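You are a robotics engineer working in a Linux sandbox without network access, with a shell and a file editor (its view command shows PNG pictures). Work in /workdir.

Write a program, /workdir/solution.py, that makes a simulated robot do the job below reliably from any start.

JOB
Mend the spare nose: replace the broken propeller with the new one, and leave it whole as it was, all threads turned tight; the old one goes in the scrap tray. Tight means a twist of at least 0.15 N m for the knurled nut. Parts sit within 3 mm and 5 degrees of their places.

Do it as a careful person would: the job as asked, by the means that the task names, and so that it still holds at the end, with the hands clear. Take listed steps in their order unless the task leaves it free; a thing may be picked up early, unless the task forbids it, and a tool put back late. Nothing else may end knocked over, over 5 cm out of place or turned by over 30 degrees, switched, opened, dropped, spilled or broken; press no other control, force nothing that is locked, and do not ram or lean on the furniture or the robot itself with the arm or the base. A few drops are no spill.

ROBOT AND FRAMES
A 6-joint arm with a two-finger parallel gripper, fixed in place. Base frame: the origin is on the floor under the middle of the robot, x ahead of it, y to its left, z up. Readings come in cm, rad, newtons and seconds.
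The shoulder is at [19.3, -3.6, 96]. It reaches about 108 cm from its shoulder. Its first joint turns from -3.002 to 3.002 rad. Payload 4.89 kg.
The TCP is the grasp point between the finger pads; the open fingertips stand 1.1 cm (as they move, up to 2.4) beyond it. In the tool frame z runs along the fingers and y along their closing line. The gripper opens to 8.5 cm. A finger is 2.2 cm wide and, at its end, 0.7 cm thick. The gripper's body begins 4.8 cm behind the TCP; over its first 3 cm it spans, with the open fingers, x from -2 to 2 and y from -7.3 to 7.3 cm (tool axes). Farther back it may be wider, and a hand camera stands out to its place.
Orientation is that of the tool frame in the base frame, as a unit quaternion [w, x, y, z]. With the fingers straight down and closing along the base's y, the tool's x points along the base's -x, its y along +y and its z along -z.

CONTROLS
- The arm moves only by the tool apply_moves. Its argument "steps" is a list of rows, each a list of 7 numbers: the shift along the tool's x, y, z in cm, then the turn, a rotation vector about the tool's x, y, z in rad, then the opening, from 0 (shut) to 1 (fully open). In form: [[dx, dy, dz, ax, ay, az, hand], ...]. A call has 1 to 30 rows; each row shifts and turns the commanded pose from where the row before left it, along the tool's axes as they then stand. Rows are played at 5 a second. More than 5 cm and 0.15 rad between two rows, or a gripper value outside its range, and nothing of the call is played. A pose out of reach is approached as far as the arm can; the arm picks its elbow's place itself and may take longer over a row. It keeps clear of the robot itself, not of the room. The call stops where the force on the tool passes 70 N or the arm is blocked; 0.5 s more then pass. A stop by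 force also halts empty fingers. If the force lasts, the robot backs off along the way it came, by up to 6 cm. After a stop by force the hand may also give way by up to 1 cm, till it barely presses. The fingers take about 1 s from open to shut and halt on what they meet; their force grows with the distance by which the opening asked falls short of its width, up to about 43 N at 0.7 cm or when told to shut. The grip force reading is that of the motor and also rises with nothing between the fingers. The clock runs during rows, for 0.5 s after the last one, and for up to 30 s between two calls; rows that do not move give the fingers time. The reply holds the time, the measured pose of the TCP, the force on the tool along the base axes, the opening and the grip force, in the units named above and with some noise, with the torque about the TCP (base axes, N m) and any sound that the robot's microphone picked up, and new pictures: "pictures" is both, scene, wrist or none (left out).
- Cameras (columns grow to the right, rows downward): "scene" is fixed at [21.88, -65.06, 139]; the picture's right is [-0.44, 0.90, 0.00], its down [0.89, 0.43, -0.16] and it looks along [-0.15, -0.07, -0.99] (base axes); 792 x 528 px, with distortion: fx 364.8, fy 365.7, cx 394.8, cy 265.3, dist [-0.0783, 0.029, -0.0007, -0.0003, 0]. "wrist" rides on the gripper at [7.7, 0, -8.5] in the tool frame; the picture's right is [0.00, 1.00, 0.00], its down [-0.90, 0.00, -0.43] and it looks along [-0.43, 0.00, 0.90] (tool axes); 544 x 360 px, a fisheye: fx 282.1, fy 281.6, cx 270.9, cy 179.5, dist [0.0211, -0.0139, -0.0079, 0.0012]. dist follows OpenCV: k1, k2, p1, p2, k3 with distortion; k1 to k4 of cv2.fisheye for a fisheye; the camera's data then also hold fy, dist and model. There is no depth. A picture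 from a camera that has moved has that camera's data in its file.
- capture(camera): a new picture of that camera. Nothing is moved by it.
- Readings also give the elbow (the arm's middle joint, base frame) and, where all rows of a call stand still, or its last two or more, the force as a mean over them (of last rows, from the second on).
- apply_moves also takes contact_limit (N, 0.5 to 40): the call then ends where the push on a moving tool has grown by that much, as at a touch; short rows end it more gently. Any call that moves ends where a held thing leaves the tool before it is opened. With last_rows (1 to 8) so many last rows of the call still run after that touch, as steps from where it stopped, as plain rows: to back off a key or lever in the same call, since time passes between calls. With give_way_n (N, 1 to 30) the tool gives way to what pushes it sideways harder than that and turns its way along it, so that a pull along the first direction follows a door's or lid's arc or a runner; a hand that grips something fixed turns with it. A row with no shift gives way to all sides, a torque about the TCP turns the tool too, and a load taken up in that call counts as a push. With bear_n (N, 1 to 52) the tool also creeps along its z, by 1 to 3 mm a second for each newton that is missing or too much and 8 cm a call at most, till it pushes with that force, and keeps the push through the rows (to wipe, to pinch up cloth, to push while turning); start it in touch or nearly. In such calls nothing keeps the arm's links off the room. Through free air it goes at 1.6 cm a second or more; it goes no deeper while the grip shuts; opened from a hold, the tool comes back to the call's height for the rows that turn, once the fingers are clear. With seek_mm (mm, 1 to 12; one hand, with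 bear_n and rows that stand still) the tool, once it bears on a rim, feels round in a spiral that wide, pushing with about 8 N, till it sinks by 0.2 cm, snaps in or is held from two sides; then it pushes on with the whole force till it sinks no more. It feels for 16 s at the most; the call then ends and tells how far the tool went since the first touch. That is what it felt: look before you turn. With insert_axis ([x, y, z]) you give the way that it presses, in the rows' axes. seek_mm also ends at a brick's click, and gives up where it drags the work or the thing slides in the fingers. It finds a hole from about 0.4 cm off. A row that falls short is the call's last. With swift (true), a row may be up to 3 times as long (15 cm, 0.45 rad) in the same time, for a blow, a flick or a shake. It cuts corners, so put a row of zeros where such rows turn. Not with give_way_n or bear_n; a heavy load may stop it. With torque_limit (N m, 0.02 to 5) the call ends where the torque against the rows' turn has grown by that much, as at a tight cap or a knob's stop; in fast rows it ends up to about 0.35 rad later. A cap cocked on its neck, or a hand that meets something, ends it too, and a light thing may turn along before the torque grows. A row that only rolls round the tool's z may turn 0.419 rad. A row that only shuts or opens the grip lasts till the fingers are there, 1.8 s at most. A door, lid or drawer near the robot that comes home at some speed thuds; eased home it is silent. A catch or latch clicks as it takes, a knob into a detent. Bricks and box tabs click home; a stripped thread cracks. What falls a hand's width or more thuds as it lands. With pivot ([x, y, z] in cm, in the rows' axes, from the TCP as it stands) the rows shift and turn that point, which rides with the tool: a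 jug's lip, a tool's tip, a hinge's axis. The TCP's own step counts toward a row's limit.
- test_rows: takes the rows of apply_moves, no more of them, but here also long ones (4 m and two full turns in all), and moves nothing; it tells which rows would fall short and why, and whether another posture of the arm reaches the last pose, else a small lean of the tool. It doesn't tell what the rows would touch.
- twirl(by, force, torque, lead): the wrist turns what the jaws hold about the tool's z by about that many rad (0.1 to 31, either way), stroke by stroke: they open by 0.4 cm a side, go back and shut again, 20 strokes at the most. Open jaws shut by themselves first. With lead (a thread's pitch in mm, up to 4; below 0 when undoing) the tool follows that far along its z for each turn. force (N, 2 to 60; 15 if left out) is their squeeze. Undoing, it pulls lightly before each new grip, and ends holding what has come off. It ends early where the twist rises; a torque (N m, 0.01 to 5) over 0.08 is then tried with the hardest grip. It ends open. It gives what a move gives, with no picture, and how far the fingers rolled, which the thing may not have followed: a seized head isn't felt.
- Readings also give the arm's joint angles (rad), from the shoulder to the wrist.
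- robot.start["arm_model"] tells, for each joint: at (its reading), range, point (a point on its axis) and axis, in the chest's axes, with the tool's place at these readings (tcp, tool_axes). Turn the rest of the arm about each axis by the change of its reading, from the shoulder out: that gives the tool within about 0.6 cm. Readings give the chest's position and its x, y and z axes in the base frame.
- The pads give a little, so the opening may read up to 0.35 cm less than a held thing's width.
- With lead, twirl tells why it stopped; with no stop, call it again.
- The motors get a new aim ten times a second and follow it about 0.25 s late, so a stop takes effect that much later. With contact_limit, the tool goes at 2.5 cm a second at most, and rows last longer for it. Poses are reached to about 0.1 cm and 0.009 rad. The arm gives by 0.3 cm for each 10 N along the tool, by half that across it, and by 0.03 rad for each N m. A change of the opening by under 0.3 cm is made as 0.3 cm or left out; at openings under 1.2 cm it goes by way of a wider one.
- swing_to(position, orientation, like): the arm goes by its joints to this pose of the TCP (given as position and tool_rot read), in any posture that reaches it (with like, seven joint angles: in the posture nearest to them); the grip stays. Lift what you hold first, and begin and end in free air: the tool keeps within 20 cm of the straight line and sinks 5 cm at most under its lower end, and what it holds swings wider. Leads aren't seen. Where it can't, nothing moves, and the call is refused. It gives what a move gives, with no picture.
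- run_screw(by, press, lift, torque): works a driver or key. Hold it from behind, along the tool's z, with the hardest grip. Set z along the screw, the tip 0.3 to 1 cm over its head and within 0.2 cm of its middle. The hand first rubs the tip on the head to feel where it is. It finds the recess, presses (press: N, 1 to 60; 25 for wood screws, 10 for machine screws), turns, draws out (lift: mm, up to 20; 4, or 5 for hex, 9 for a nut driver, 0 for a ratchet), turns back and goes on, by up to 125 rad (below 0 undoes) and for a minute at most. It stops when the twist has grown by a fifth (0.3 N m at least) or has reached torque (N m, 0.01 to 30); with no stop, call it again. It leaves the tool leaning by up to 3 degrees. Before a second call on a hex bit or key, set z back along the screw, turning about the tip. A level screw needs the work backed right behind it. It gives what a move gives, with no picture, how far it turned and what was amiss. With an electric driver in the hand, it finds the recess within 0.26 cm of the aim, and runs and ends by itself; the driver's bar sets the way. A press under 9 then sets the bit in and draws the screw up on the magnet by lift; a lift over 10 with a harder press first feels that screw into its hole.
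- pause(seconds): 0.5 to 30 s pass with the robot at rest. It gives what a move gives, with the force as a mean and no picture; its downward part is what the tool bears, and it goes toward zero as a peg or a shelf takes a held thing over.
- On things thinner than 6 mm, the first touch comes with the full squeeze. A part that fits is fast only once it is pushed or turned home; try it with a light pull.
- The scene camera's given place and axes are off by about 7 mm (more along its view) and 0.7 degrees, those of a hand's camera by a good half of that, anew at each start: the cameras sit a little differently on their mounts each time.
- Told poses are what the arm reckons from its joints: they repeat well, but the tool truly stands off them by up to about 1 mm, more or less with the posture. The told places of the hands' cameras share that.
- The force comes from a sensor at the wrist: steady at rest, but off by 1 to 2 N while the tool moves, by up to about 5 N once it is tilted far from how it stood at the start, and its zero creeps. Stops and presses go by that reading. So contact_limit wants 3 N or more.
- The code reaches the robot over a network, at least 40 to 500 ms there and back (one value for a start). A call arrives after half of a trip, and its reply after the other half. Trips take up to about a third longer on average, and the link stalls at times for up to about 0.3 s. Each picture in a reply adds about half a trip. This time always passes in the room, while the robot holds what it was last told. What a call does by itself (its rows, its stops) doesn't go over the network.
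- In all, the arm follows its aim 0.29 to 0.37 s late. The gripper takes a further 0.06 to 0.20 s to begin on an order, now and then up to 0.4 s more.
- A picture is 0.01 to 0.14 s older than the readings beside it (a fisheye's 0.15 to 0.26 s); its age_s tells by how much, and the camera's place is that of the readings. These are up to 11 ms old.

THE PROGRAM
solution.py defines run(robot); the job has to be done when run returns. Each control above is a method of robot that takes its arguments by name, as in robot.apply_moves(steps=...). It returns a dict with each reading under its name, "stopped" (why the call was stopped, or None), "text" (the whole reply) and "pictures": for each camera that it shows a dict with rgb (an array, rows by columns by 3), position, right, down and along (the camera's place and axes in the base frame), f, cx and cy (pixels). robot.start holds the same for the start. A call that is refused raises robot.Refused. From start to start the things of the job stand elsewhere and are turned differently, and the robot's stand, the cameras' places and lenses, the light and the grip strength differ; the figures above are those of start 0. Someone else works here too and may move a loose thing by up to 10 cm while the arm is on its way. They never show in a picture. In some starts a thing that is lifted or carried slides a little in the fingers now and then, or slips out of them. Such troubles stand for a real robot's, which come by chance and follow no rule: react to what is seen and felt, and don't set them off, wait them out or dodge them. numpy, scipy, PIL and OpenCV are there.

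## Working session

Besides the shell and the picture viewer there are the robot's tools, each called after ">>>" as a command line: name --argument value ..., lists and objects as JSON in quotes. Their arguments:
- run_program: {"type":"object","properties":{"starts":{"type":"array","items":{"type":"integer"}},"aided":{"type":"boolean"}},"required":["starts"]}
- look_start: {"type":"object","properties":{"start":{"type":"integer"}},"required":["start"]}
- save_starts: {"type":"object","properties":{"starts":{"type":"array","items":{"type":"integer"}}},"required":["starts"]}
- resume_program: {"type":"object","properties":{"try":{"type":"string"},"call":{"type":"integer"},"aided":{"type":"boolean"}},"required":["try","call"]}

Start 0 reads:
clock: 0.0
position: [6.12, -50.46, 108.95]
tool_rot: [0.0, 0.0, 1.0, 0.0]
wrist_force: [0.0, 0.0, 0.0]
torque: [0.0, 0.0, 0.0]
finger_gap: 8.53
gripper_force: 0.1
joint angles: [-1.838, -0.005, 0.0, 1.712, 1.709, 1.571, -1.838]
elbow: [6.68, -0.01, 138.51]
chest position: [0.01, 0.01, 95.98]
chest axes: [[1.0, 0.0, 0.0], [0.0, 1.0, 0.0], [0.0, 0.0, 1.0]]
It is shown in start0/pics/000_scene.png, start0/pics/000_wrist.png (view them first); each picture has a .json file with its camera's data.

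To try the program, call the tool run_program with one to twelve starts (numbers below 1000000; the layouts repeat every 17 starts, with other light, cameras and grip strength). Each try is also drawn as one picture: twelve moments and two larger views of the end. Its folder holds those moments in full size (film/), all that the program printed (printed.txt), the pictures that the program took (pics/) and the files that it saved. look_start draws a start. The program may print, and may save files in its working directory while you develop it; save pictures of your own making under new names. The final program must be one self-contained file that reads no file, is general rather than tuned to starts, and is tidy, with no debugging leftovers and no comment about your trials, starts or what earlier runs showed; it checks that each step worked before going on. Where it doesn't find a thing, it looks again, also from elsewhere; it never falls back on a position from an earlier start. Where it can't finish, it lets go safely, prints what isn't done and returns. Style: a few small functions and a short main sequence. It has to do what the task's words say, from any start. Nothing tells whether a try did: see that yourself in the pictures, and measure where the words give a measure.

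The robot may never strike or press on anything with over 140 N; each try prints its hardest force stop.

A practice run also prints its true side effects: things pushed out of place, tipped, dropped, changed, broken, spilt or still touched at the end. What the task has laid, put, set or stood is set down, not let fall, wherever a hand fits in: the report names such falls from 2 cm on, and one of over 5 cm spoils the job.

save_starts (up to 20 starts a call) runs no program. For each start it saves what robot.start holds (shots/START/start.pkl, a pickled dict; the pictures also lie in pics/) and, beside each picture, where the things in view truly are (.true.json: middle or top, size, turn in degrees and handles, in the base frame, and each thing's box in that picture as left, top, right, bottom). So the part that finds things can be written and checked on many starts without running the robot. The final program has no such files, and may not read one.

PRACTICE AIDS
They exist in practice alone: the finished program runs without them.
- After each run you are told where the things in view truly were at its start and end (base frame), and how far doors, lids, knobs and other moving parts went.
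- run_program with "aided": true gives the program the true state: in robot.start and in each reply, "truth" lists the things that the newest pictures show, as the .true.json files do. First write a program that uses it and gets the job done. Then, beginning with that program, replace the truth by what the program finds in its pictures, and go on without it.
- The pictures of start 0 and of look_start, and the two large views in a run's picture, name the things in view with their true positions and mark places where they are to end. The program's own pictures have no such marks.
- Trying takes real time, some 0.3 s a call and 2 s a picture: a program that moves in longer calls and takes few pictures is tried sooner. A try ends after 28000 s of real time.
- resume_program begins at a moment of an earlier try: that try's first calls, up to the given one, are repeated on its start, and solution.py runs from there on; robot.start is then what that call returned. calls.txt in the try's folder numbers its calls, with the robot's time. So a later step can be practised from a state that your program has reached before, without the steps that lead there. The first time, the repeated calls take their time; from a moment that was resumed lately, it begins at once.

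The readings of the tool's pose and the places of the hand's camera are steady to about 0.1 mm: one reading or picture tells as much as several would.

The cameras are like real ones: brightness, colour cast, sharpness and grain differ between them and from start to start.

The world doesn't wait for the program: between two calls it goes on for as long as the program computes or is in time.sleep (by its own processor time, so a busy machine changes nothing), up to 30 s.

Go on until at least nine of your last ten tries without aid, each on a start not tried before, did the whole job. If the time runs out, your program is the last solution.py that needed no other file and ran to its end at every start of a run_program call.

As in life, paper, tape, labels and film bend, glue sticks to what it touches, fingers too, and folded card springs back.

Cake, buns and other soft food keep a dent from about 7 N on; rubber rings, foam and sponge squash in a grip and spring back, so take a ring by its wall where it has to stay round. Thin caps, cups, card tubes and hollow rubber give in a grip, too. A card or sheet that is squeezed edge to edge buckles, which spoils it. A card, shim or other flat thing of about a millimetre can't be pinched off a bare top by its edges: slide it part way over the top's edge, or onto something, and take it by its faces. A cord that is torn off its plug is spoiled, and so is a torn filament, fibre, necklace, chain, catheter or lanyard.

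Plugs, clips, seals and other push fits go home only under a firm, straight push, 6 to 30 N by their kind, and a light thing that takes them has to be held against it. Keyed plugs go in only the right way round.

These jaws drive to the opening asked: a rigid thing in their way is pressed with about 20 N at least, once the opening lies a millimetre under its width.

```bash
cd /workdir; ls -laR . | head -50; cat start0/pics/*.json; nproc; python3 -V
```

```text
.:
total 16
drwxr-xr-x  4 agent agent 4096 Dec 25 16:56 .
drwxr-xr-x 22 root  root  4096 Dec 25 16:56 ..
drwxr-xr-x  2 agent agent 4096 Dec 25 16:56 pics
drwxr-xr-x  3 agent agent 4096 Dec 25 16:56 start0

./pics:
total 8
drwxr-xr-x 2 agent agent 4096 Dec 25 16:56 .
drwxr-xr-x 4 agent agent 4096 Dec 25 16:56 ..

./start0:
total 12
drwxr-xr-x 3 agent agent 4096 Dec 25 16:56 .
drwxr-xr-x 4 agent agent 4096 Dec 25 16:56 ..
drwxr-xr-x 2 agent agent 4096 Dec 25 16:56 pics

./start0/pics:
total 900
drwxr-xr-x 2 agent agent   4096 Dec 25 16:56 .
drwxr-xr-x 3 agent agent   4096 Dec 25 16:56 ..
-rw-r--r-- 1 agent agent    274 Jan  1  1970 000_scene.json
-rw-r--r-- 1 agent agent 636957 Jan  1  1970 000_scene.png
-rw-r--r-- 1 agent agent    271 Jan  1  1970 000_wrist.json
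-rw-r--r-- 1 agent agent 263360 Jan  1  1970 000_wrist.png
{"position": [21.88, -65.06, 139.0], "right": [-0.4385, 0.8987, 0.0], "down": [0.8866, 0.4326, -0.164], "along": [-0.1474, -0.0719, -0.9865], "f": 364.8, "cx": 394.8, "cy": 265.3, "fy": 365.7, "dist": [-0.0783, 0.029, -0.0007, -0.0003, 0], "model": "radial", "age_s": 0.041}{"position": [-1.45, -50.52, 117.4], "right": [-0.0008, 1.0, -0.0015], "down": [0.9024, 0.0013, 0.4308], "along": [0.4308, -0.0011, -0.9024], "f": 282.1, "cx": 270.9, "cy": 179.5, "fy": 281.6, "dist": [0.0211, -0.0139, -0.0079, 0.0012], "model": "fisheye", "age_s": 0.18}2
Python 3.13.15
```

View /workdir/start0/pics/000_scene.png

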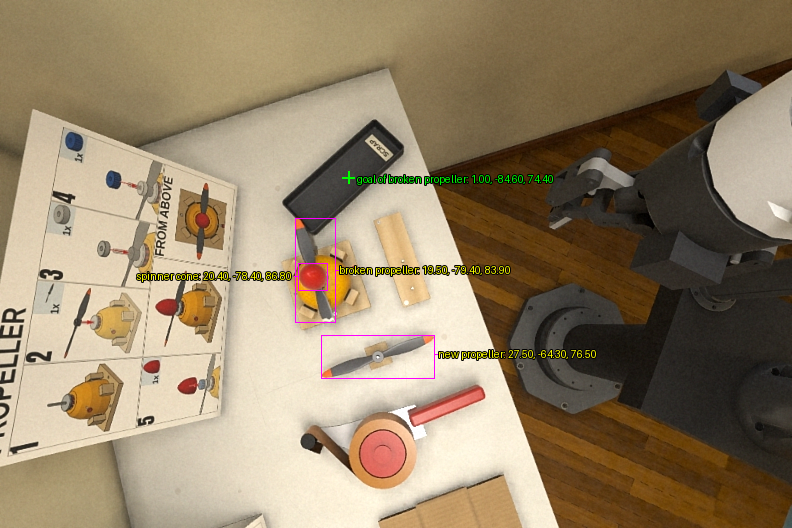

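View /workdir/start0/pics/000_wrist.png

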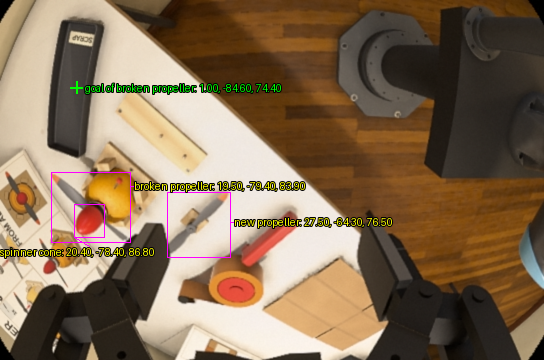

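>>> save_starts --starts '[0,1,2,3,4,5,6,7,8,9,10,11,12,13,14,15,16]'

```text
shots/0: start.pkl, pics/000_scene.true.json, pics/000_wrist.true.json
shots/1: start.pkl, pics/000_scene.true.json, pics/000_wrist.true.json
shots/2: start.pkl, pics/000_scene.true.json, pics/000_wrist.true.json
shots/3: start.pkl, pics/000_scene.true.json, pics/000_wrist.true.json
shots/4: start.pkl, pics/000_scene.true.json, pics/000_wrist.true.json
shots/5: start.pkl, pics/000_scene.true.json, pics/000_wrist.true.json
shots/6: start.pkl, pics/000_scene.true.json, pics/000_wrist.true.json
shots/7: start.pkl, pics/000_scene.true.json, pics/000_wrist.true.json
shots/8: start.pkl, pics/000_scene.true.json, pics/000_wrist.true.json
shots/9: start.pkl, pics/000_scene.true.json, pics/000_wrist.true.json
shots/10: start.pkl, pics/000_scene.true.json, pics/000_wrist.true.json
shots/11: start.pkl, pics/000_scene.true.json, pics/000_wrist.true.json
shots/12: start.pkl, pics/000_scene.true.json, pics/000_wrist.true.json
shots/13: start.pkl, pics/000_scene.true.json, pics/000_wrist.true.json
shots/14: start.pkl, pics/000_scene.true.json, pics/000_wrist.true.json
shots/15: start.pkl, pics/000_scene.true.json, pics/000_wrist.true.json
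shots/16: start.pkl, pics/000_scene.true.json, pics/000_wrist.true.json
```

```bash
cd /workdir; ls shots shots/0 shots/0/pics; cat shots/0/pics/*.true.json; python3 -c "
import pickle
d=pickle.load(open('shots/0/start.pkl','rb'))
for k,v in d.items():
    if k!='pictures': print(k,v)
print({k:list(v) for k,v in d['pictures'].items()})
"
```

```text
shots:
0
1
10
11
12
13
14
15
16
2
3
4
5
6
7
8
9

shots/0:
pics
start.pkl

shots/0/pics:
000_scene.json
000_scene.png
000_scene.true.json
000_wrist.json
000_wrist.png
000_wrist.true.json
{"time_s": 0.0, "things": [{"name": "new propeller", "centre": [27.5, -64.3, 76.5], "size": [20.3, 2.0, 1.0], "yaw": -45.0, "tilt": 0, "foot_top_z": [76.0, 77.0], "box": [321, 335, 434, 378]}, {"name": "spinner cone", "centre": [20.4, -78.4, 86.8], "size": [4.0, 4.0, 4.6], "yaw": -135.0, "tilt": 0, "foot_top_z": [84.5, 89.1], "box": [298, 263, 327, 290]}, {"name": "broken propeller", "centre": [19.5, -79.4, 83.9], "size": [17.6, 2.0, 1.0], "yaw": -135.0, "tilt": 0, "foot_top_z": [83.4, 84.4], "box": [295, 218, 335, 322]}, {"name": "scrap tray", "top": [1.0, -84.6, 74.4], "size": [7.6, 23.0], "yaw": -109.0}]}{"time_s": 0.0, "things": [{"name": "new propeller", "centre": [27.5, -64.3, 76.5], "size": [20.3, 2.0, 1.0], "yaw": -45.0, "tilt": 0, "foot_top_z": [76.0, 77.0], "box": [167, 192, 230, 257]}, {"name": "spinner cone", "centre": [20.4, -78.4, 86.8], "size": [4.0, 4.0, 4.6], "yaw": -135.0, "tilt": 0, "foot_top_z": [84.5, 89.1], "box": [74, 204, 104, 237]}, {"name": "broken propeller", "centre": [19.5, -79.4, 83.9], "size": [17.6, 2.0, 1.0], "yaw": -135.0, "tilt": 0, "foot_top_z": [83.4, 84.4], "box": [51, 172, 130, 242]}, {"name": "scrap tray", "top": [1.0, -84.6, 74.4], "size": [7.6, 23.0], "yaw": -109.0}]}stopped None
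text clock: 0.0
position: [6.12, -50.46, 108.95]
tool_rot: [0.0, 0.0, 1.0, 0.0]
wrist_force: [0.0, 0.0, 0.0]
torque: [0.0, 0.0, 0.0]
finger_gap: 8.53
gripper_force: 0.1
joint angles: [-1.838, -0.005, 0.0, 1.712, 1.709, 1.571, -1.838]
elbow: [6.68, -0.01, 138.51]
chest position: [0.01, 0.01, 95.98]
chest axes: [[1.0, 0.0, 0.0], [0.0, 1.0, 0.0], [0.0, 0.0, 1.0]]
clock 0.0
position [6.12, -50.46, 108.95]
tool_rot [0.0, 0.0, 1.0, 0.0]
wrist_force [0.0, 0.0, 0.0]
torque [0.0, 0.0, 0.0]
finger_gap 8.53
gripper_force 0.1
joint angles [-1.838, -0.005, 0.0, 1.712, 1.709, 1.571, -1.838]
elbow [6.68, -0.01, 138.51]
chest position [0.01, 0.01, 95.98]
chest axes [[1.0, 0.0, 0.0], [0.0, 1.0, 0.0], [0.0, 0.0, 1.0]]
arm_model {'at': [-1.83731, -0.00489, 0.0, 1.71252, 1.70798, 1.5708, -1.83748], 'range': [[-2.96706, 2.96706], [-1.65806, 1.95477], [0.0, 0.0], [0.03491, 2.86234], [-1.15192, 4.76475], [-2.96706, 2.96706], [-3.05433, 3.05433]], 'point': [[6.0, 0.0, 0.0], [19.31, -3.63, 0.0], [19.31, -3.63, 0.0], [6.73, 0.02, 42.5], [-3.5, -37.45, 37.15], [8.76, -40.79, 37.15], [6.12, -50.44, 27.16]], 'axis': [[0.0, 0.0, 1.0], [0.9647, -0.2633, 0.0], [0.0, 0.0, 0.0], [0.9647, -0.2633, 0.0], [-0.9647, 0.2633, 0.0], [0.2633, 0.9647, -0.0003], [-0.0001, -0.0003, -1.0]], 'slides': [False, False, False, False, False, False, False], 'tcp': [6.12, -50.45, 12.95], 'tool_axes': [[-1.0, -0.0003, 0.0001], [-0.0003, 1.0, -0.0003], [-0.0001, -0.0003, -1.0]]}
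{'scene': ['position', 'right', 'down', 'along', 'f', 'cx', 'cy', 'fy', 'dist', 'model', 'age_s', 'rgb'], 'wrist': ['position', 'right', 'down', 'along', 'f', 'cx', 'cy', 'fy', 'dist', 'model', 'age_s', 'rgb']}
```

```bash
cd /workdir; python3 -c "
import pickle,json
import numpy as np
from PIL import Image
ims=[]
for i in range(17):
    d=pickle.load(open(f'shots/{i}/start.pkl','rb'))
    t=json.load(open(f'shots/{i}/pics/000_scene.true.json'))
    s=d['pictures']['scene']
    print(i,d['position'],d['tool_rot'],d['joint angles'],d['chest position'],s['position'],s['along'],s['f'],s['rgb'].shape, d['pictures']['wrist']['rgb'].shape,d['pictures']['wrist']['f'])
    for x in t['things']: print('    ',{k:v for k,v in x.items() if k not in('box',)})
    ims.append(s['rgb'])
for k in range(3):
    sub=ims[k*6:k*6+6]
    while len(sub)<6: sub.append(np.zeros_like(ims[0]))
    Image.fromarray(np.vstack([np.hstack(sub[j*2:j*2+2]) for j in range(3)])).save(f'/tmp/m{k}.png')
Image.fromarray(ims[0]).crop((0,90,460,480)).resize((1610,1365),Image.LANCZOS).save('/tmp/z.png')
"
```

```text
0 [6.12, -50.46, 108.95] [0.0, 0.0, 1.0, 0.0] [-1.838, -0.005, 0.0, 1.712, 1.709, 1.571, -1.838] [0.01, 0.01, 95.98] [ 21.88 -65.06 139.  ] [-0.1474 -0.0719 -0.9865] 364.8 (528, 792, 3) (360, 544, 3) 282.1
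     {'name': 'new propeller', 'centre': [27.5, -64.3, 76.5], 'size': [20.3, 2.0, 1.0], 'yaw': -45.0, 'tilt': 0, 'foot_top_z': [76.0, 77.0]}
     {'name': 'spinner cone', 'centre': [20.4, -78.4, 86.8], 'size': [4.0, 4.0, 4.6], 'yaw': -135.0, 'tilt': 0, 'foot_top_z': [84.5, 89.1]}
     {'name': 'broken propeller', 'centre': [19.5, -79.4, 83.9], 'size': [17.6, 2.0, 1.0], 'yaw': -135.0, 'tilt': 0, 'foot_top_z': [83.4, 84.4]}
     {'name': 'scrap tray', 'top': [1.0, -84.6, 74.4], 'size': [7.6, 23.0], 'yaw': -109.0}
1 [27.12, -49.03, 113.02] [0.0, 0.0, 1.0, 0.001] [-1.417, 0.059, 0.0, 1.541, 1.6, 1.571, -1.417] [-0.01, 0.02, 96.0] [ 39.58 -64.92 139.12] [-0.5167  0.1004 -0.8503] 337.7 (528, 792, 3) (360, 544, 3) 282.1
     {'name': 'new propeller', 'centre': [31.0, -53.7, 76.5], 'size': [20.3, 2.0, 1.0], 'yaw': -45.0, 'tilt': 0, 'foot_top_z': [76.0, 77.0]}
     {'name': 'spinner cone', 'centre': [24.0, -67.8, 86.8], 'size': [4.0, 4.0, 4.6], 'yaw': -135.0, 'tilt': 0, 'foot_top_z': [84.5, 89.1]}
     {'name': 'broken propeller', 'centre': [23.0, -68.8, 83.9], 'size': [17.6, 2.0, 1.0], 'yaw': -135.0, 'tilt': 0, 'foot_top_z': [83.4, 84.4]}
     {'name': 'scrap tray', 'top': [9.8, -77.5, 74.4], 'size': [7.6, 23.0], 'yaw': -114.0}
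     {'name': 'red tape gun', 'centre': [40.8, -44.4, 76.9], 'size': [30.7, 12.5, 5.8], 'yaw': -43.0, 'tilt': 0, 'foot_top_z': [74.0, 79.8], 'handles': [[32.7, -39.3, 76.9]]}
2 [50.92, -11.03, 107.6] [0.0, -0.001, 1.0, 0.0] [-0.536, -0.103, 0.0, 1.84, 1.737, 1.571, -0.538] [-0.01, 0.0, 96.01] [  5.41  49.52 139.29] [ 0.4988 -0.5805 -0.6436] 335.0 (528, 792, 3) (360, 544, 3) 282.1
     {'name': 'new propeller', 'centre': [59.9, -31.0, 76.5], 'size': [20.3, 2.0, 1.0], 'yaw': 0.0, 'tilt': 0, 'foot_top_z': [76.0, 77.0]}
     {'name': 'spinner cone', 'centre': [64.9, -46.0, 86.8], 'size': [4.0, 4.0, 4.6], 'yaw': -90.0, 'tilt': 0, 'foot_top_z': [84.5, 89.1]}
     {'name': 'broken propeller', 'centre': [64.9, -47.3, 83.9], 'size': [17.6, 2.0, 1.0], 'yaw': -90.0, 'tilt': 0, 'foot_top_z': [83.4, 84.4]}
     {'name': 'scrap tray', 'top': [62.9, -69.5, 74.4], 'size': [7.6, 23.0], 'yaw': -90.0}
     {'name': 'red tape gun', 'centre': [60.3, -17.6, 76.9], 'size': [30.7, 12.5, 5.8], 'yaw': 2.0, 'tilt': 0, 'foot_top_z': [74.0, 79.8], 'handles': [[51.0, -19.6, 76.9]]}
     {'name': 'brown carton back bottom flap', 'centre': [49.5, 4.3, 75.0], 'handles': [[46.9, 1.2, 75.0]], 'moves': 'turns', 'axis': [0.0, -1.0, 0.0], 'pivot': [52.9, 4.3, 75.0], 'now': 0.0, 'shut_open': [90.0, 0.0]}
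     {'name': 'brown carton back wall', 'centre': [57.4, 4.3, 75.0], 'moves': 'turns', 'axis': [-1.0, 0.0, 0.0], 'pivot': [57.4, -5.2, 74.8], 'now': 178.0, 'shut_open': [90.0, 0.0]}
     {'name': 'brown carton back top flap', 'centre': [65.3, 4.3, 75.0], 'handles': [[67.9, 4.3, 75.0]], 'moves': 'turns', 'axis': [0.0, 1.0, 0.0], 'pivot': [61.9, 4.3, 75.0], 'now': 0.0, 'shut_open': [90.0, 0.0]}
     {'name': 'brown carton front bottom flap', 'centre': [49.5, 17.8, 74.2], 'handles': [[46.9, 20.8, 74.2]], 'moves': 'turns', 'axis': [0.0, 1.0, 0.0], 'pivot': [52.9, 17.8, 74.2], 'now': 0.0, 'shut_open': [90.0, 0.0]}
     {'name': 'brown carton', 'centre': [57.4, 17.8, 74.2], 'size': [19.0, 8.9, 0.4], 'yaw': -90.0, 'tilt': 0, 'foot_top_z': [74.0, 74.3]}
3 [4.53, -58.26, 111.65] [0.0, 0.001, 1.0, 0.0] [-1.827, 0.18, 0.0, 1.442, 1.621, 1.571, -1.826] [-0.01, -0.01, 96.0] [ 39.66 -65.02 155.06] [-0.4096 -0.0172 -0.9121] 378.5 (528, 792, 3) (360, 544, 3) 282.1
     {'name': 'new propeller', 'centre': [27.5, -71.4, 76.5], 'size': [20.3, 2.0, 1.0], 'yaw': -45.0, 'tilt': 0, 'foot_top_z': [76.0, 77.0]}
     {'name': 'spinner cone', 'centre': [20.4, -85.5, 86.8], 'size': [4.0, 4.0, 4.6], 'yaw': -135.0, 'tilt': 0, 'foot_top_z': [84.5, 89.1]}
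     {'name': 'broken propeller', 'centre': [19.5, -86.4, 83.9], 'size': [17.6, 2.0, 1.0], 'yaw': -135.0, 'tilt': 0, 'foot_top_z': [83.4, 84.4]}
     {'name': 'scrap tray', 'top': [-1.1, -94.4, 74.4], 'size': [7.6, 23.0], 'yaw': -124.0}
4 [16.51, -46.5, 108.57] [0.0, -0.001, 1.0, 0.0] [-1.634, -0.072, 0.0, 1.785, 1.716, 1.571, -1.635] [0.0, -0.01, 95.99] [ 39.91  49.22 139.61] [-0.1025 -0.9639 -0.2459] 355.7 (528, 792, 3) (360, 544, 3) 282.1
     {'name': 'new propeller', 'centre': [59.9, -31.0, 76.5], 'size': [20.3, 2.0, 1.0], 'yaw': 0.0, 'tilt': 0, 'foot_top_z': [76.0, 77.0]}
     {'name': 'spinner cone', 'centre': [64.9, -46.0, 86.8], 'size': [4.0, 4.0, 4.6], 'yaw': -90.0, 'tilt': 0, 'foot_top_z': [84.5, 89.1]}
     {'name': 'broken propeller', 'centre': [64.9, -47.3, 83.9], 'size': [17.6, 2.0, 1.0], 'yaw': -90.0, 'tilt': 0, 'foot_top_z': [83.4, 84.4]}
     {'name': 'scrap tray', 'top': [62.8, -68.8, 74.4], 'size': [7.6, 23.0], 'yaw': -97.0}
5 [17.21, -49.78, 107.76] [0.0, 0.0, 1.0, -0.001] [-1.614, 0.012, 0.0, 1.726, 1.74, 1.571, -1.614] [0.0, 0.0, 95.99] [  5.32 -65.14 139.07] [ 0.3889 -0.1776 -0.904 ] 355.6 (528, 792, 3) (360, 544, 3) 282.1
     {'name': 'new propeller', 'centre': [31.0, -53.7, 76.5], 'size': [20.3, 2.0, 1.0], 'yaw': -45.0, 'tilt': 0, 'foot_top_z': [76.0, 77.0]}
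     {'name': 'spinner cone', 'centre': [24.0, -67.8, 86.8], 'size': [4.0, 4.0, 4.6], 'yaw': -135.0, 'tilt': 0, 'foot_top_z': [84.5, 89.1]}
     {'name': 'broken propeller', 'centre': [23.0, -68.8, 83.9], 'size': [17.6, 2.0, 1.0], 'yaw': -135.0, 'tilt': 0, 'foot_top_z': [83.4, 84.4]}
     {'name': 'scrap tray', 'top': [6.9, -82.3, 74.4], 'size': [7.6, 23.0], 'yaw': -107.0}
     {'name': 'red tape gun', 'centre': [40.8, -44.4, 76.9], 'size': [30.7, 12.5, 5.8], 'yaw': -43.0, 'tilt': 0, 'foot_top_z': [74.0, 79.8], 'handles': [[32.7, -39.3, 76.9]]}
6 [13.46, -42.62, 117.47] [0.0, 0.0, 1.0, 0.0] [-1.712, -0.187, 0.0, 1.656, 1.471, 1.571, -1.712] [-0.01, 0.0, 96.0] [ 39.58 -49.89 155.12] [-0.5114  0.1361 -0.8485] 373.0 (528, 792, 3) (360, 544, 3) 282.1
     {'name': 'new propeller', 'centre': [27.5, -71.4, 76.5], 'size': [20.3, 2.0, 1.0], 'yaw': -45.0, 'tilt': 0, 'foot_top_z': [76.0, 77.0]}
     {'name': 'spinner cone', 'centre': [20.4, -85.5, 86.8], 'size': [4.0, 4.0, 4.6], 'yaw': -135.0, 'tilt': 0, 'foot_top_z': [84.5, 89.1]}
     {'name': 'broken propeller', 'centre': [19.5, -86.4, 83.9], 'size': [17.6, 2.0, 1.0], 'yaw': -135.0, 'tilt': 0, 'foot_top_z': [83.4, 84.4]}
     {'name': 'scrap tray', 'top': [12.5, -96.4, 74.4], 'size': [7.6, 23.0], 'yaw': -127.0}
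7 [28.05, -40.17, 107.07] [0.0, 0.0, 1.0, 0.0] [-1.367, -0.112, 0.0, 1.862, 1.751, 1.571, -1.367] [0.0, -0.02, 95.99] [ 40.34 -49.92 155.07] [ 0.4061  0.101  -0.9082] 306.4 (528, 792, 3) (360, 544, 3) 282.1
     {'name': 'new propeller', 'centre': [54.9, -26.0, 76.5], 'size': [20.3, 2.0, 1.0], 'yaw': 0.0, 'tilt': 0, 'foot_top_z': [76.0, 77.0]}
     {'name': 'spinner cone', 'centre': [59.9, -41.0, 86.8], 'size': [4.0, 4.0, 4.6], 'yaw': -90.0, 'tilt': 0, 'foot_top_z': [84.5, 89.1]}
     {'name': 'broken propeller', 'centre': [59.9, -42.3, 83.9], 'size': [17.6, 2.0, 1.0], 'yaw': -90.0, 'tilt': 0, 'foot_top_z': [83.4, 84.4]}
     {'name': 'scrap tray', 'top': [49.5, -59.1, 74.4], 'size': [7.6, 23.0], 'yaw': -87.0}
     {'name': 'scrap tray', 'centre': [49.5, -59.1, 75.3], 'size': [8.5, 24.0, 2.6], 'yaw': -87.0, 'tilt': 0, 'foot_top_z': [74.0, 76.6]}
8 [56.54, -11.4, 109.52] [0.0, 0.0, 1.0, 0.0] [-0.483, 0.026, 0.0, 1.665, 1.693, 1.571, -0.483] [0.01, -0.0, 95.99] [  5.47  64.51 139.37] [ 0.584  -0.6071 -0.5388] 410.7 (528, 792, 3) (360, 544, 3) 282.1
     {'name': 'new propeller', 'centre': [59.9, -31.0, 76.5], 'size': [20.3, 2.0, 1.0], 'yaw': 0.0, 'tilt': 0, 'foot_top_z': [76.0, 77.0]}
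     {'name': 'spinner cone', 'centre': [64.9, -46.0, 86.8], 'size': [4.0, 4.0, 4.6], 'yaw': -90.0, 'tilt': 0, 'foot_top_z': [84.5, 89.1]}
     {'name': 'broken propeller', 'centre': [64.9, -47.3, 83.9], 'size': [17.6, 2.0, 1.0], 'yaw': -90.0, 'tilt': 0, 'foot_top_z': [83.4, 84.4]}
     {'name': 'scrap tray', 'top': [63.7, -67.7, 74.4], 'size': [7.6, 23.0], 'yaw': -89.0}
     {'name': 'red tape gun', 'centre': [60.3, -17.6, 76.9], 'size': [30.7, 12.5, 5.8], 'yaw': 2.0, 'tilt': 0, 'foot_top_z': [74.0, 79.8], 'handles': [[51.0, -19.6, 76.9]]}
     {'name': 'brown carton back wall', 'centre': [57.4, 4.3, 75.0], 'moves': 'turns', 'axis': [-1.0, 0.0, 0.0], 'pivot': [57.4, -5.2, 74.8], 'now': 178.0, 'shut_open': [90.0, 0.0]}
     {'name': 'brown carton back bottom flap', 'centre': [49.5, 4.3, 75.0], 'handles': [[46.9, 1.2, 75.0]], 'moves': 'turns', 'axis': [0.0, -1.0, 0.0], 'pivot': [52.9, 4.3, 75.0], 'now': 0.0, 'shut_open': [90.0, 0.0]}
     {'name': 'brown carton back top flap', 'centre': [65.3, 4.3, 75.0], 'handles': [[67.9, 4.3, 75.0]], 'moves': 'turns', 'axis': [0.0, 1.0, 0.0], 'pivot': [61.9, 4.3, 75.0], 'now': 0.0, 'shut_open': [90.0, 0.0]}
9 [41.02, -38.19, 115.74] [0.0, 0.001, 1.0, -0.001] [-1.089, 0.021, 0.0, 1.513, 1.534, 1.573, -1.089] [-0.01, 0.0, 95.99] [ 22.22 -64.95 155.03] [ 0.2763  0.067  -0.9587] 285.0 (528, 792, 3) (360, 544, 3) 282.1
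     {'name': 'new propeller', 'centre': [27.5, -71.4, 76.5], 'size': [20.3, 2.0, 1.0], 'yaw': -45.0, 'tilt': 0, 'foot_top_z': [76.0, 77.0]}
     {'name': 'spinner cone', 'centre': [20.4, -85.5, 86.8], 'size': [4.0, 4.0, 4.6], 'yaw': -135.0, 'tilt': 0, 'foot_top_z': [84.5, 89.1]}
     {'name': 'broken propeller', 'centre': [19.5, -86.4, 83.9], 'size': [17.6, 2.0, 1.0], 'yaw': -135.0, 'tilt': 0, 'foot_top_z': [83.4, 84.4]}
     {'name': 'scrap tray', 'top': [1.2, -92.2, 74.4], 'size': [7.6, 23.0], 'yaw': -120.0}
     {'name': 'brown carton back bottom flap', 'centre': [45.1, -39.1, 75.0], 'handles': [[41.1, -39.4, 75.0]], 'moves': 'turns', 'axis': [-0.71, -0.71, 0.0], 'pivot': [47.5, -41.5, 75.0], 'now': 0.0, 'shut_open': [90.0, 0.0]}
     {'name': 'brown carton back wall', 'centre': [50.7, -44.7, 75.0], 'moves': 'turns', 'axis': [-0.71, 0.71, 0.0], 'pivot': [43.9, -51.4, 74.8], 'now': 178.0, 'shut_open': [90.0, 0.0]}
     {'name': 'brown carton front bottom flap', 'centre': [54.6, -29.5, 74.2], 'handles': [[54.9, -25.5, 74.2]], 'moves': 'turns', 'axis': [0.71, 0.71, 0.0], 'pivot': [57.0, -32.0, 74.2], 'now': 0.0, 'shut_open': [90.0, 0.0]}
10 [-9.47, -37.61, 117.6] [0.0, 0.0, 1.0, 0.0] [1.517, -1.401, 0.0, 1.234, -0.168, 1.571, 1.517] [-0.0, -0.01, 96.0] [ 40.16  49.36 155.33] [ 0.195  -0.7819 -0.5922] 368.2 (528, 792, 3) (360, 544, 3) 282.1
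     {'name': 'new propeller', 'centre': [34.6, -57.2, 76.5], 'size': [20.3, 2.0, 1.0], 'yaw': -45.0, 'tilt': 0, 'foot_top_z': [76.0, 77.0]}
     {'name': 'spinner cone', 'centre': [27.5, -71.4, 86.8], 'size': [4.0, 4.0, 4.6], 'yaw': -135.0, 'tilt': 0, 'foot_top_z': [84.5, 89.1]}
     {'name': 'broken propeller', 'centre': [26.5, -72.3, 83.9], 'size': [17.6, 2.0, 1.0], 'yaw': -135.0, 'tilt': 0, 'foot_top_z': [83.4, 84.4]}
     {'name': 'scrap tray', 'top': [9.9, -75.3, 74.4], 'size': [7.6, 23.0], 'yaw': -144.0}
11 [25.32, -46.27, 111.48] [0.0, 0.0, 1.0, 0.0] [-1.445, -0.017, 0.0, 1.662, 1.642, 1.571, -1.445] [0.0, 0.02, 96.01] [ 39.91 -64.86 155.01] [-0.1111  0.1651 -0.98  ] 402.9 (528, 792, 3) (360, 544, 3) 282.1
     {'name': 'new propeller', 'centre': [31.0, -67.8, 76.5], 'size': [20.3, 2.0, 1.0], 'yaw': -45.0, 'tilt': 0, 'foot_top_z': [76.0, 77.0]}
     {'name': 'spinner cone', 'centre': [24.0, -82.0, 86.8], 'size': [4.0, 4.0, 4.6], 'yaw': -135.0, 'tilt': 0, 'foot_top_z': [84.5, 89.1]}
     {'name': 'broken propeller', 'centre': [23.0, -82.9, 83.9], 'size': [17.6, 2.0, 1.0], 'yaw': -135.0, 'tilt': 0, 'foot_top_z': [83.4, 84.4]}
     {'name': 'scrap tray', 'top': [4.9, -90.6, 74.4], 'size': [7.6, 23.0], 'yaw': -124.0}
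     {'name': 'red tape gun', 'centre': [40.8, -58.6, 76.9], 'size': [30.7, 12.5, 5.8], 'yaw': -43.0, 'tilt': 0, 'foot_top_z': [74.0, 79.8], 'handles': [[32.7, -53.5, 76.9]]}
     {'name': 'brown carton back bottom flap', 'centre': [48.6, -35.5, 75.0], 'handles': [[44.6, -35.8, 75.0]], 'moves': 'turns', 'axis': [-0.71, -0.71, 0.0], 'pivot': [51.0, -38.0, 75.0], 'now': 0.0, 'shut_open': [90.0, 0.0]}
12 [26.12, -56.78, 111.36] [0.0, -0.001, 1.0, 0.0] [-1.456, 0.227, 0.0, 1.393, 1.62, 1.571, -1.456] [0.01, -0.0, 95.99] [ 39.87 -64.81 139.03] [-0.1641  0.2312 -0.959 ] 415.6 (528, 792, 3) (360, 544, 3) 282.1
     {'name': 'new propeller', 'centre': [59.9, -31.0, 76.5], 'size': [20.3, 2.0, 1.0], 'yaw': 0.0, 'tilt': 0, 'foot_top_z': [76.0, 77.0]}
     {'name': 'spinner cone', 'centre': [64.9, -46.0, 86.8], 'size': [4.0, 4.0, 4.6], 'yaw': -90.0, 'tilt': 0, 'foot_top_z': [84.5, 89.1]}
     {'name': 'broken propeller', 'centre': [64.9, -47.3, 83.9], 'size': [17.6, 2.0, 1.0], 'yaw': -90.0, 'tilt': 0, 'foot_top_z': [83.4, 84.4]}
     {'name': 'scrap tray', 'top': [58.2, -65.8, 74.4], 'size': [7.6, 23.0], 'yaw': -83.0}
13 [36.39, -43.42, 113.86] [0.0, 0.0, 1.0, 0.0] [-1.216, 0.049, 0.0, 1.532, 1.581, 1.571, -1.216] [0.0, -0.01, 96.01] [ 21.97 -50.36 155.08] [-0.0312 -0.437  -0.8989] 289.9 (528, 792, 3) (360, 544, 3) 282.1
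     {'name': 'new propeller', 'centre': [24.0, -60.7, 76.5], 'size': [20.3, 2.0, 1.0], 'yaw': -45.0, 'tilt': 0, 'foot_top_z': [76.0, 77.0]}
     {'name': 'spinner cone', 'centre': [16.9, -74.9, 86.8], 'size': [4.0, 4.0, 4.6], 'yaw': -135.0, 'tilt': 0, 'foot_top_z': [84.5, 89.1]}
     {'name': 'broken propeller', 'centre': [15.9, -75.8, 83.9], 'size': [17.6, 2.0, 1.0], 'yaw': -135.0, 'tilt': 0, 'foot_top_z': [83.4, 84.4]}
     {'name': 'scrap tray', 'top': [-2.5, -84.4, 74.4], 'size': [7.6, 23.0], 'yaw': -139.0}
     {'name': 'red tape gun', 'centre': [33.7, -51.5, 76.9], 'size': [30.7, 12.5, 5.8], 'yaw': -43.0, 'tilt': 0, 'foot_top_z': [74.0, 79.8], 'handles': [[25.7, -46.4, 76.9]]}
     {'name': 'brown carton back wall', 'centre': [47.1, -34.0, 75.0], 'moves': 'turns', 'axis': [-0.71, 0.71, 0.0], 'pivot': [40.4, -40.8, 74.8], 'now': 178.0, 'shut_open': [90.0, 0.0]}
     {'name': 'brown carton back bottom flap', 'centre': [41.5, -28.4, 75.0], 'handles': [[37.5, -28.8, 75.0]], 'moves': 'turns', 'axis': [-0.71, -0.71, 0.0], 'pivot': [44.0, -30.9, 75.0], 'now': 0.0, 'shut_open': [90.0, 0.0]}
     {'name': 'brown carton back top flap', 'centre': [52.7, -39.6, 75.0], 'handles': [[54.6, -41.5, 75.0]], 'moves': 'turns', 'axis': [0.71, 0.71, 0.0], 'pivot': [50.3, -37.2, 75.0], 'now': 0.0, 'shut_open': [90.0, 0.0]}
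14 [29.81, -39.18, 113.44] [0.0, 0.0, 1.0, 0.0] [-1.321, -0.126, 0.0, 1.71, 1.583, 1.571, -1.321] [-0.0, 0.0, 96.0] [ 40.1   64.19 139.79] [ 0.1196 -0.9926 -0.0219] 335.8 (528, 792, 3) (360, 544, 3) 282.1
     {'name': 'new propeller', 'centre': [27.5, -64.3, 76.5], 'size': [20.3, 2.0, 1.0], 'yaw': -45.0, 'tilt': 0, 'foot_top_z': [76.0, 77.0]}
     {'name': 'spinner cone', 'centre': [20.4, -78.4, 86.8], 'size': [4.0, 4.0, 4.6], 'yaw': -135.0, 'tilt': 0, 'foot_top_z': [84.5, 89.1]}
     {'name': 'broken propeller', 'centre': [19.5, -79.4, 83.9], 'size': [17.6, 2.0, 1.0], 'yaw': -135.0, 'tilt': 0, 'foot_top_z': [83.4, 84.4]}
     {'name': 'scrap tray', 'top': [13.5, -91.9, 74.4], 'size': [7.6, 23.0], 'yaw': -131.0}
     {'name': 'red tape gun', 'centre': [37.2, -55.0, 76.9], 'size': [30.7, 12.5, 5.8], 'yaw': -43.0, 'tilt': 0, 'foot_top_z': [74.0, 79.8], 'handles': [[29.2, -49.9, 76.9]]}
     {'name': 'brown carton right bottom flap', 'centre': [43.4, -34.2, 74.4], 'handles': [[43.1, -30.9, 74.3]], 'moves': 'turns', 'axis': [0.71, 0.71, -0.03], 'pivot': [45.8, -36.6, 74.4], 'now': -0.0, 'shut_open': [90.0, 0.0]}
     {'name': 'brown carton back bottom flap', 'centre': [45.1, -32.0, 75.0], 'handles': [[41.1, -32.3, 75.0]], 'moves': 'turns', 'axis': [-0.71, -0.71, 0.0], 'pivot': [47.5, -34.4, 75.0], 'now': 0.0, 'shut_open': [90.0, 0.0]}
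     {'name': 'brown carton back wall', 'centre': [50.7, -37.6, 75.0], 'moves': 'turns', 'axis': [-0.71, 0.71, 0.0], 'pivot': [44.0, -44.3, 74.8], 'now': 178.0, 'shut_open': [90.0, 0.0]}
15 [48.4, -42.6, 108.04] [0.0, 0.001, 1.0, -0.001] [-1.012, 0.23, 0.0, 1.473, 1.703, 1.573, -1.011] [0.0, -0.01, 96.0] [  5.33 -65.17 155.08] [ 0.41   -0.2078 -0.8881] 315.2 (528, 792, 3) (360, 544, 3) 282.1
     {'name': 'new propeller', 'centre': [27.5, -71.4, 76.5], 'size': [20.3, 2.0, 1.0], 'yaw': -45.0, 'tilt': 0, 'foot_top_z': [76.0, 77.0]}
     {'name': 'spinner cone', 'centre': [20.4, -85.5, 86.8], 'size': [4.0, 4.0, 4.6], 'yaw': -135.0, 'tilt': 0, 'foot_top_z': [84.5, 89.1]}
     {'name': 'broken propeller', 'centre': [19.5, -86.4, 83.9], 'size': [17.6, 2.0, 1.0], 'yaw': -135.0, 'tilt': 0, 'foot_top_z': [83.4, 84.4]}
     {'name': 'scrap tray', 'top': [6.9, -97.5, 74.4], 'size': [7.6, 23.0], 'yaw': -130.0}
     {'name': 'brown carton back wall', 'centre': [50.7, -44.7, 75.0], 'moves': 'turns', 'axis': [-0.71, 0.71, 0.0], 'pivot': [43.9, -51.4, 74.8], 'now': 178.0, 'shut_open': [90.0, 0.0]}
     {'name': 'brown carton back bottom flap', 'centre': [45.1, -39.1, 75.0], 'handles': [[41.1, -39.4, 75.0]], 'moves': 'turns', 'axis': [-0.71, -0.71, 0.0], 'pivot': [47.5, -41.5, 75.0], 'now': 0.0, 'shut_open': [90.0, 0.0]}
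     {'name': 'brown carton right wall', 'centre': [48.7, -46.6, 74.4], 'moves': 'turns', 'axis': [-0.71, 0.71, 0.0], 'pivot': [53.5, -41.8, 74.3], 'now': 2.0, 'shut_open': [90.0, 0.0]}
     {'name': 'brown carton back top flap', 'centre': [56.3, -50.3, 75.0], 'handles': [[58.1, -52.1, 75.0]], 'moves': 'turns', 'axis': [0.71, 0.71, 0.0], 'pivot': [53.8, -47.8, 75.0], 'now': 0.0, 'shut_open': [90.0, 0.0]}
     {'name': 'brown carton front bottom flap', 'centre': [54.6, -29.5, 74.2], 'handles': [[54.9, -25.5, 74.2]], 'moves': 'turns', 'axis': [0.71, 0.71, 0.0], 'pivot': [57.0, -32.0, 74.2], 'now': 0.0, 'shut_open': [90.0, 0.0]}
     {'name': 'brown carton left wall', 'centre': [62.2, -33.2, 74.8], 'moves': 'turns', 'axis': [-0.71, 0.71, 0.0], 'pivot': [57.4, -37.9, 74.9], 'now': 2.0, 'shut_open': [90.0, 0.0]}
     {'name': 'brown carton left bottom flap', 'centre': [56.8, -27.9, 74.8], 'handles': [[53.5, -27.5, 74.9]], 'moves': 'turns', 'axis': [-0.71, -0.71, 0.03], 'pivot': [59.3, -30.3, 74.8], 'now': 0.0, 'shut_open': [90.0, 0.0]}
     {'name': 'brown carton front top flap', 'centre': [65.8, -40.7, 74.2], 'handles': [[67.6, -42.6, 74.2]], 'moves': 'turns', 'axis': [-0.71, -0.71, 0.0], 'pivot': [63.4, -38.3, 74.2], 'now': 0.0, 'shut_open': [90.0, 0.0]}
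     {'name': 'brown carton left top flap', 'centre': [67.5, -38.5, 74.8], 'handles': [[69.3, -40.3, 74.8]], 'moves': 'turns', 'axis': [0.71, 0.71, -0.03], 'pivot': [65.0, -36.1, 74.8], 'now': 0.0, 'shut_open': [90.0, 0.0]}
     {'name': 'red tape gun', 'centre': [37.2, -62.1, 76.9], 'size': [30.7, 12.5, 5.8], 'yaw': -43.0, 'tilt': 0, 'foot_top_z': [74.0, 79.8], 'handles': [[29.2, -57.0, 76.9]]}
     {'name': 'motor box', 'centre': [65.7, -16.9, 75.8], 'size': [6.8, 4.8, 3.6], 'yaw': -51.0, 'tilt': 0, 'foot_top_z': [74.0, 77.6]}
16 [51.21, -22.82, 114.79] [0.0, 0.0, 1.0, 0.0] [-0.735, -0.009, 0.0, 1.567, 1.559, 1.571, -0.735] [0.01, 0.01, 96.01] [ 22.53 -49.87 139.2 ] [ 0.6478  0.1616 -0.7445] 430.9 (528, 792, 3) (360, 544, 3) 282.1
     {'name': 'new propeller', 'centre': [54.9, -26.0, 76.5], 'size': [20.3, 2.0, 1.0], 'yaw': 0.0, 'tilt': 0, 'foot_top_z': [76.0, 77.0]}
     {'name': 'spinner cone', 'centre': [59.9, -41.0, 86.8], 'size': [4.0, 4.0, 4.6], 'yaw': -90.0, 'tilt': 0, 'foot_top_z': [84.5, 89.1]}
     {'name': 'broken propeller', 'centre': [59.9, -42.4, 83.9], 'size': [17.6, 2.0, 1.0], 'yaw': -90.0, 'tilt': 0, 'foot_top_z': [83.4, 84.4]}
     {'name': 'scrap tray', 'top': [51.4, -59.2, 74.4], 'size': [7.6, 23.0], 'yaw': -97.0}
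     {'name': 'red tape gun', 'centre': [55.3, -12.6, 76.9], 'size': [30.7, 12.5, 5.8], 'yaw': 2.0, 'tilt': 0, 'foot_top_z': [74.0, 79.8], 'handles': [[46.0, -14.7, 76.9]]}
```

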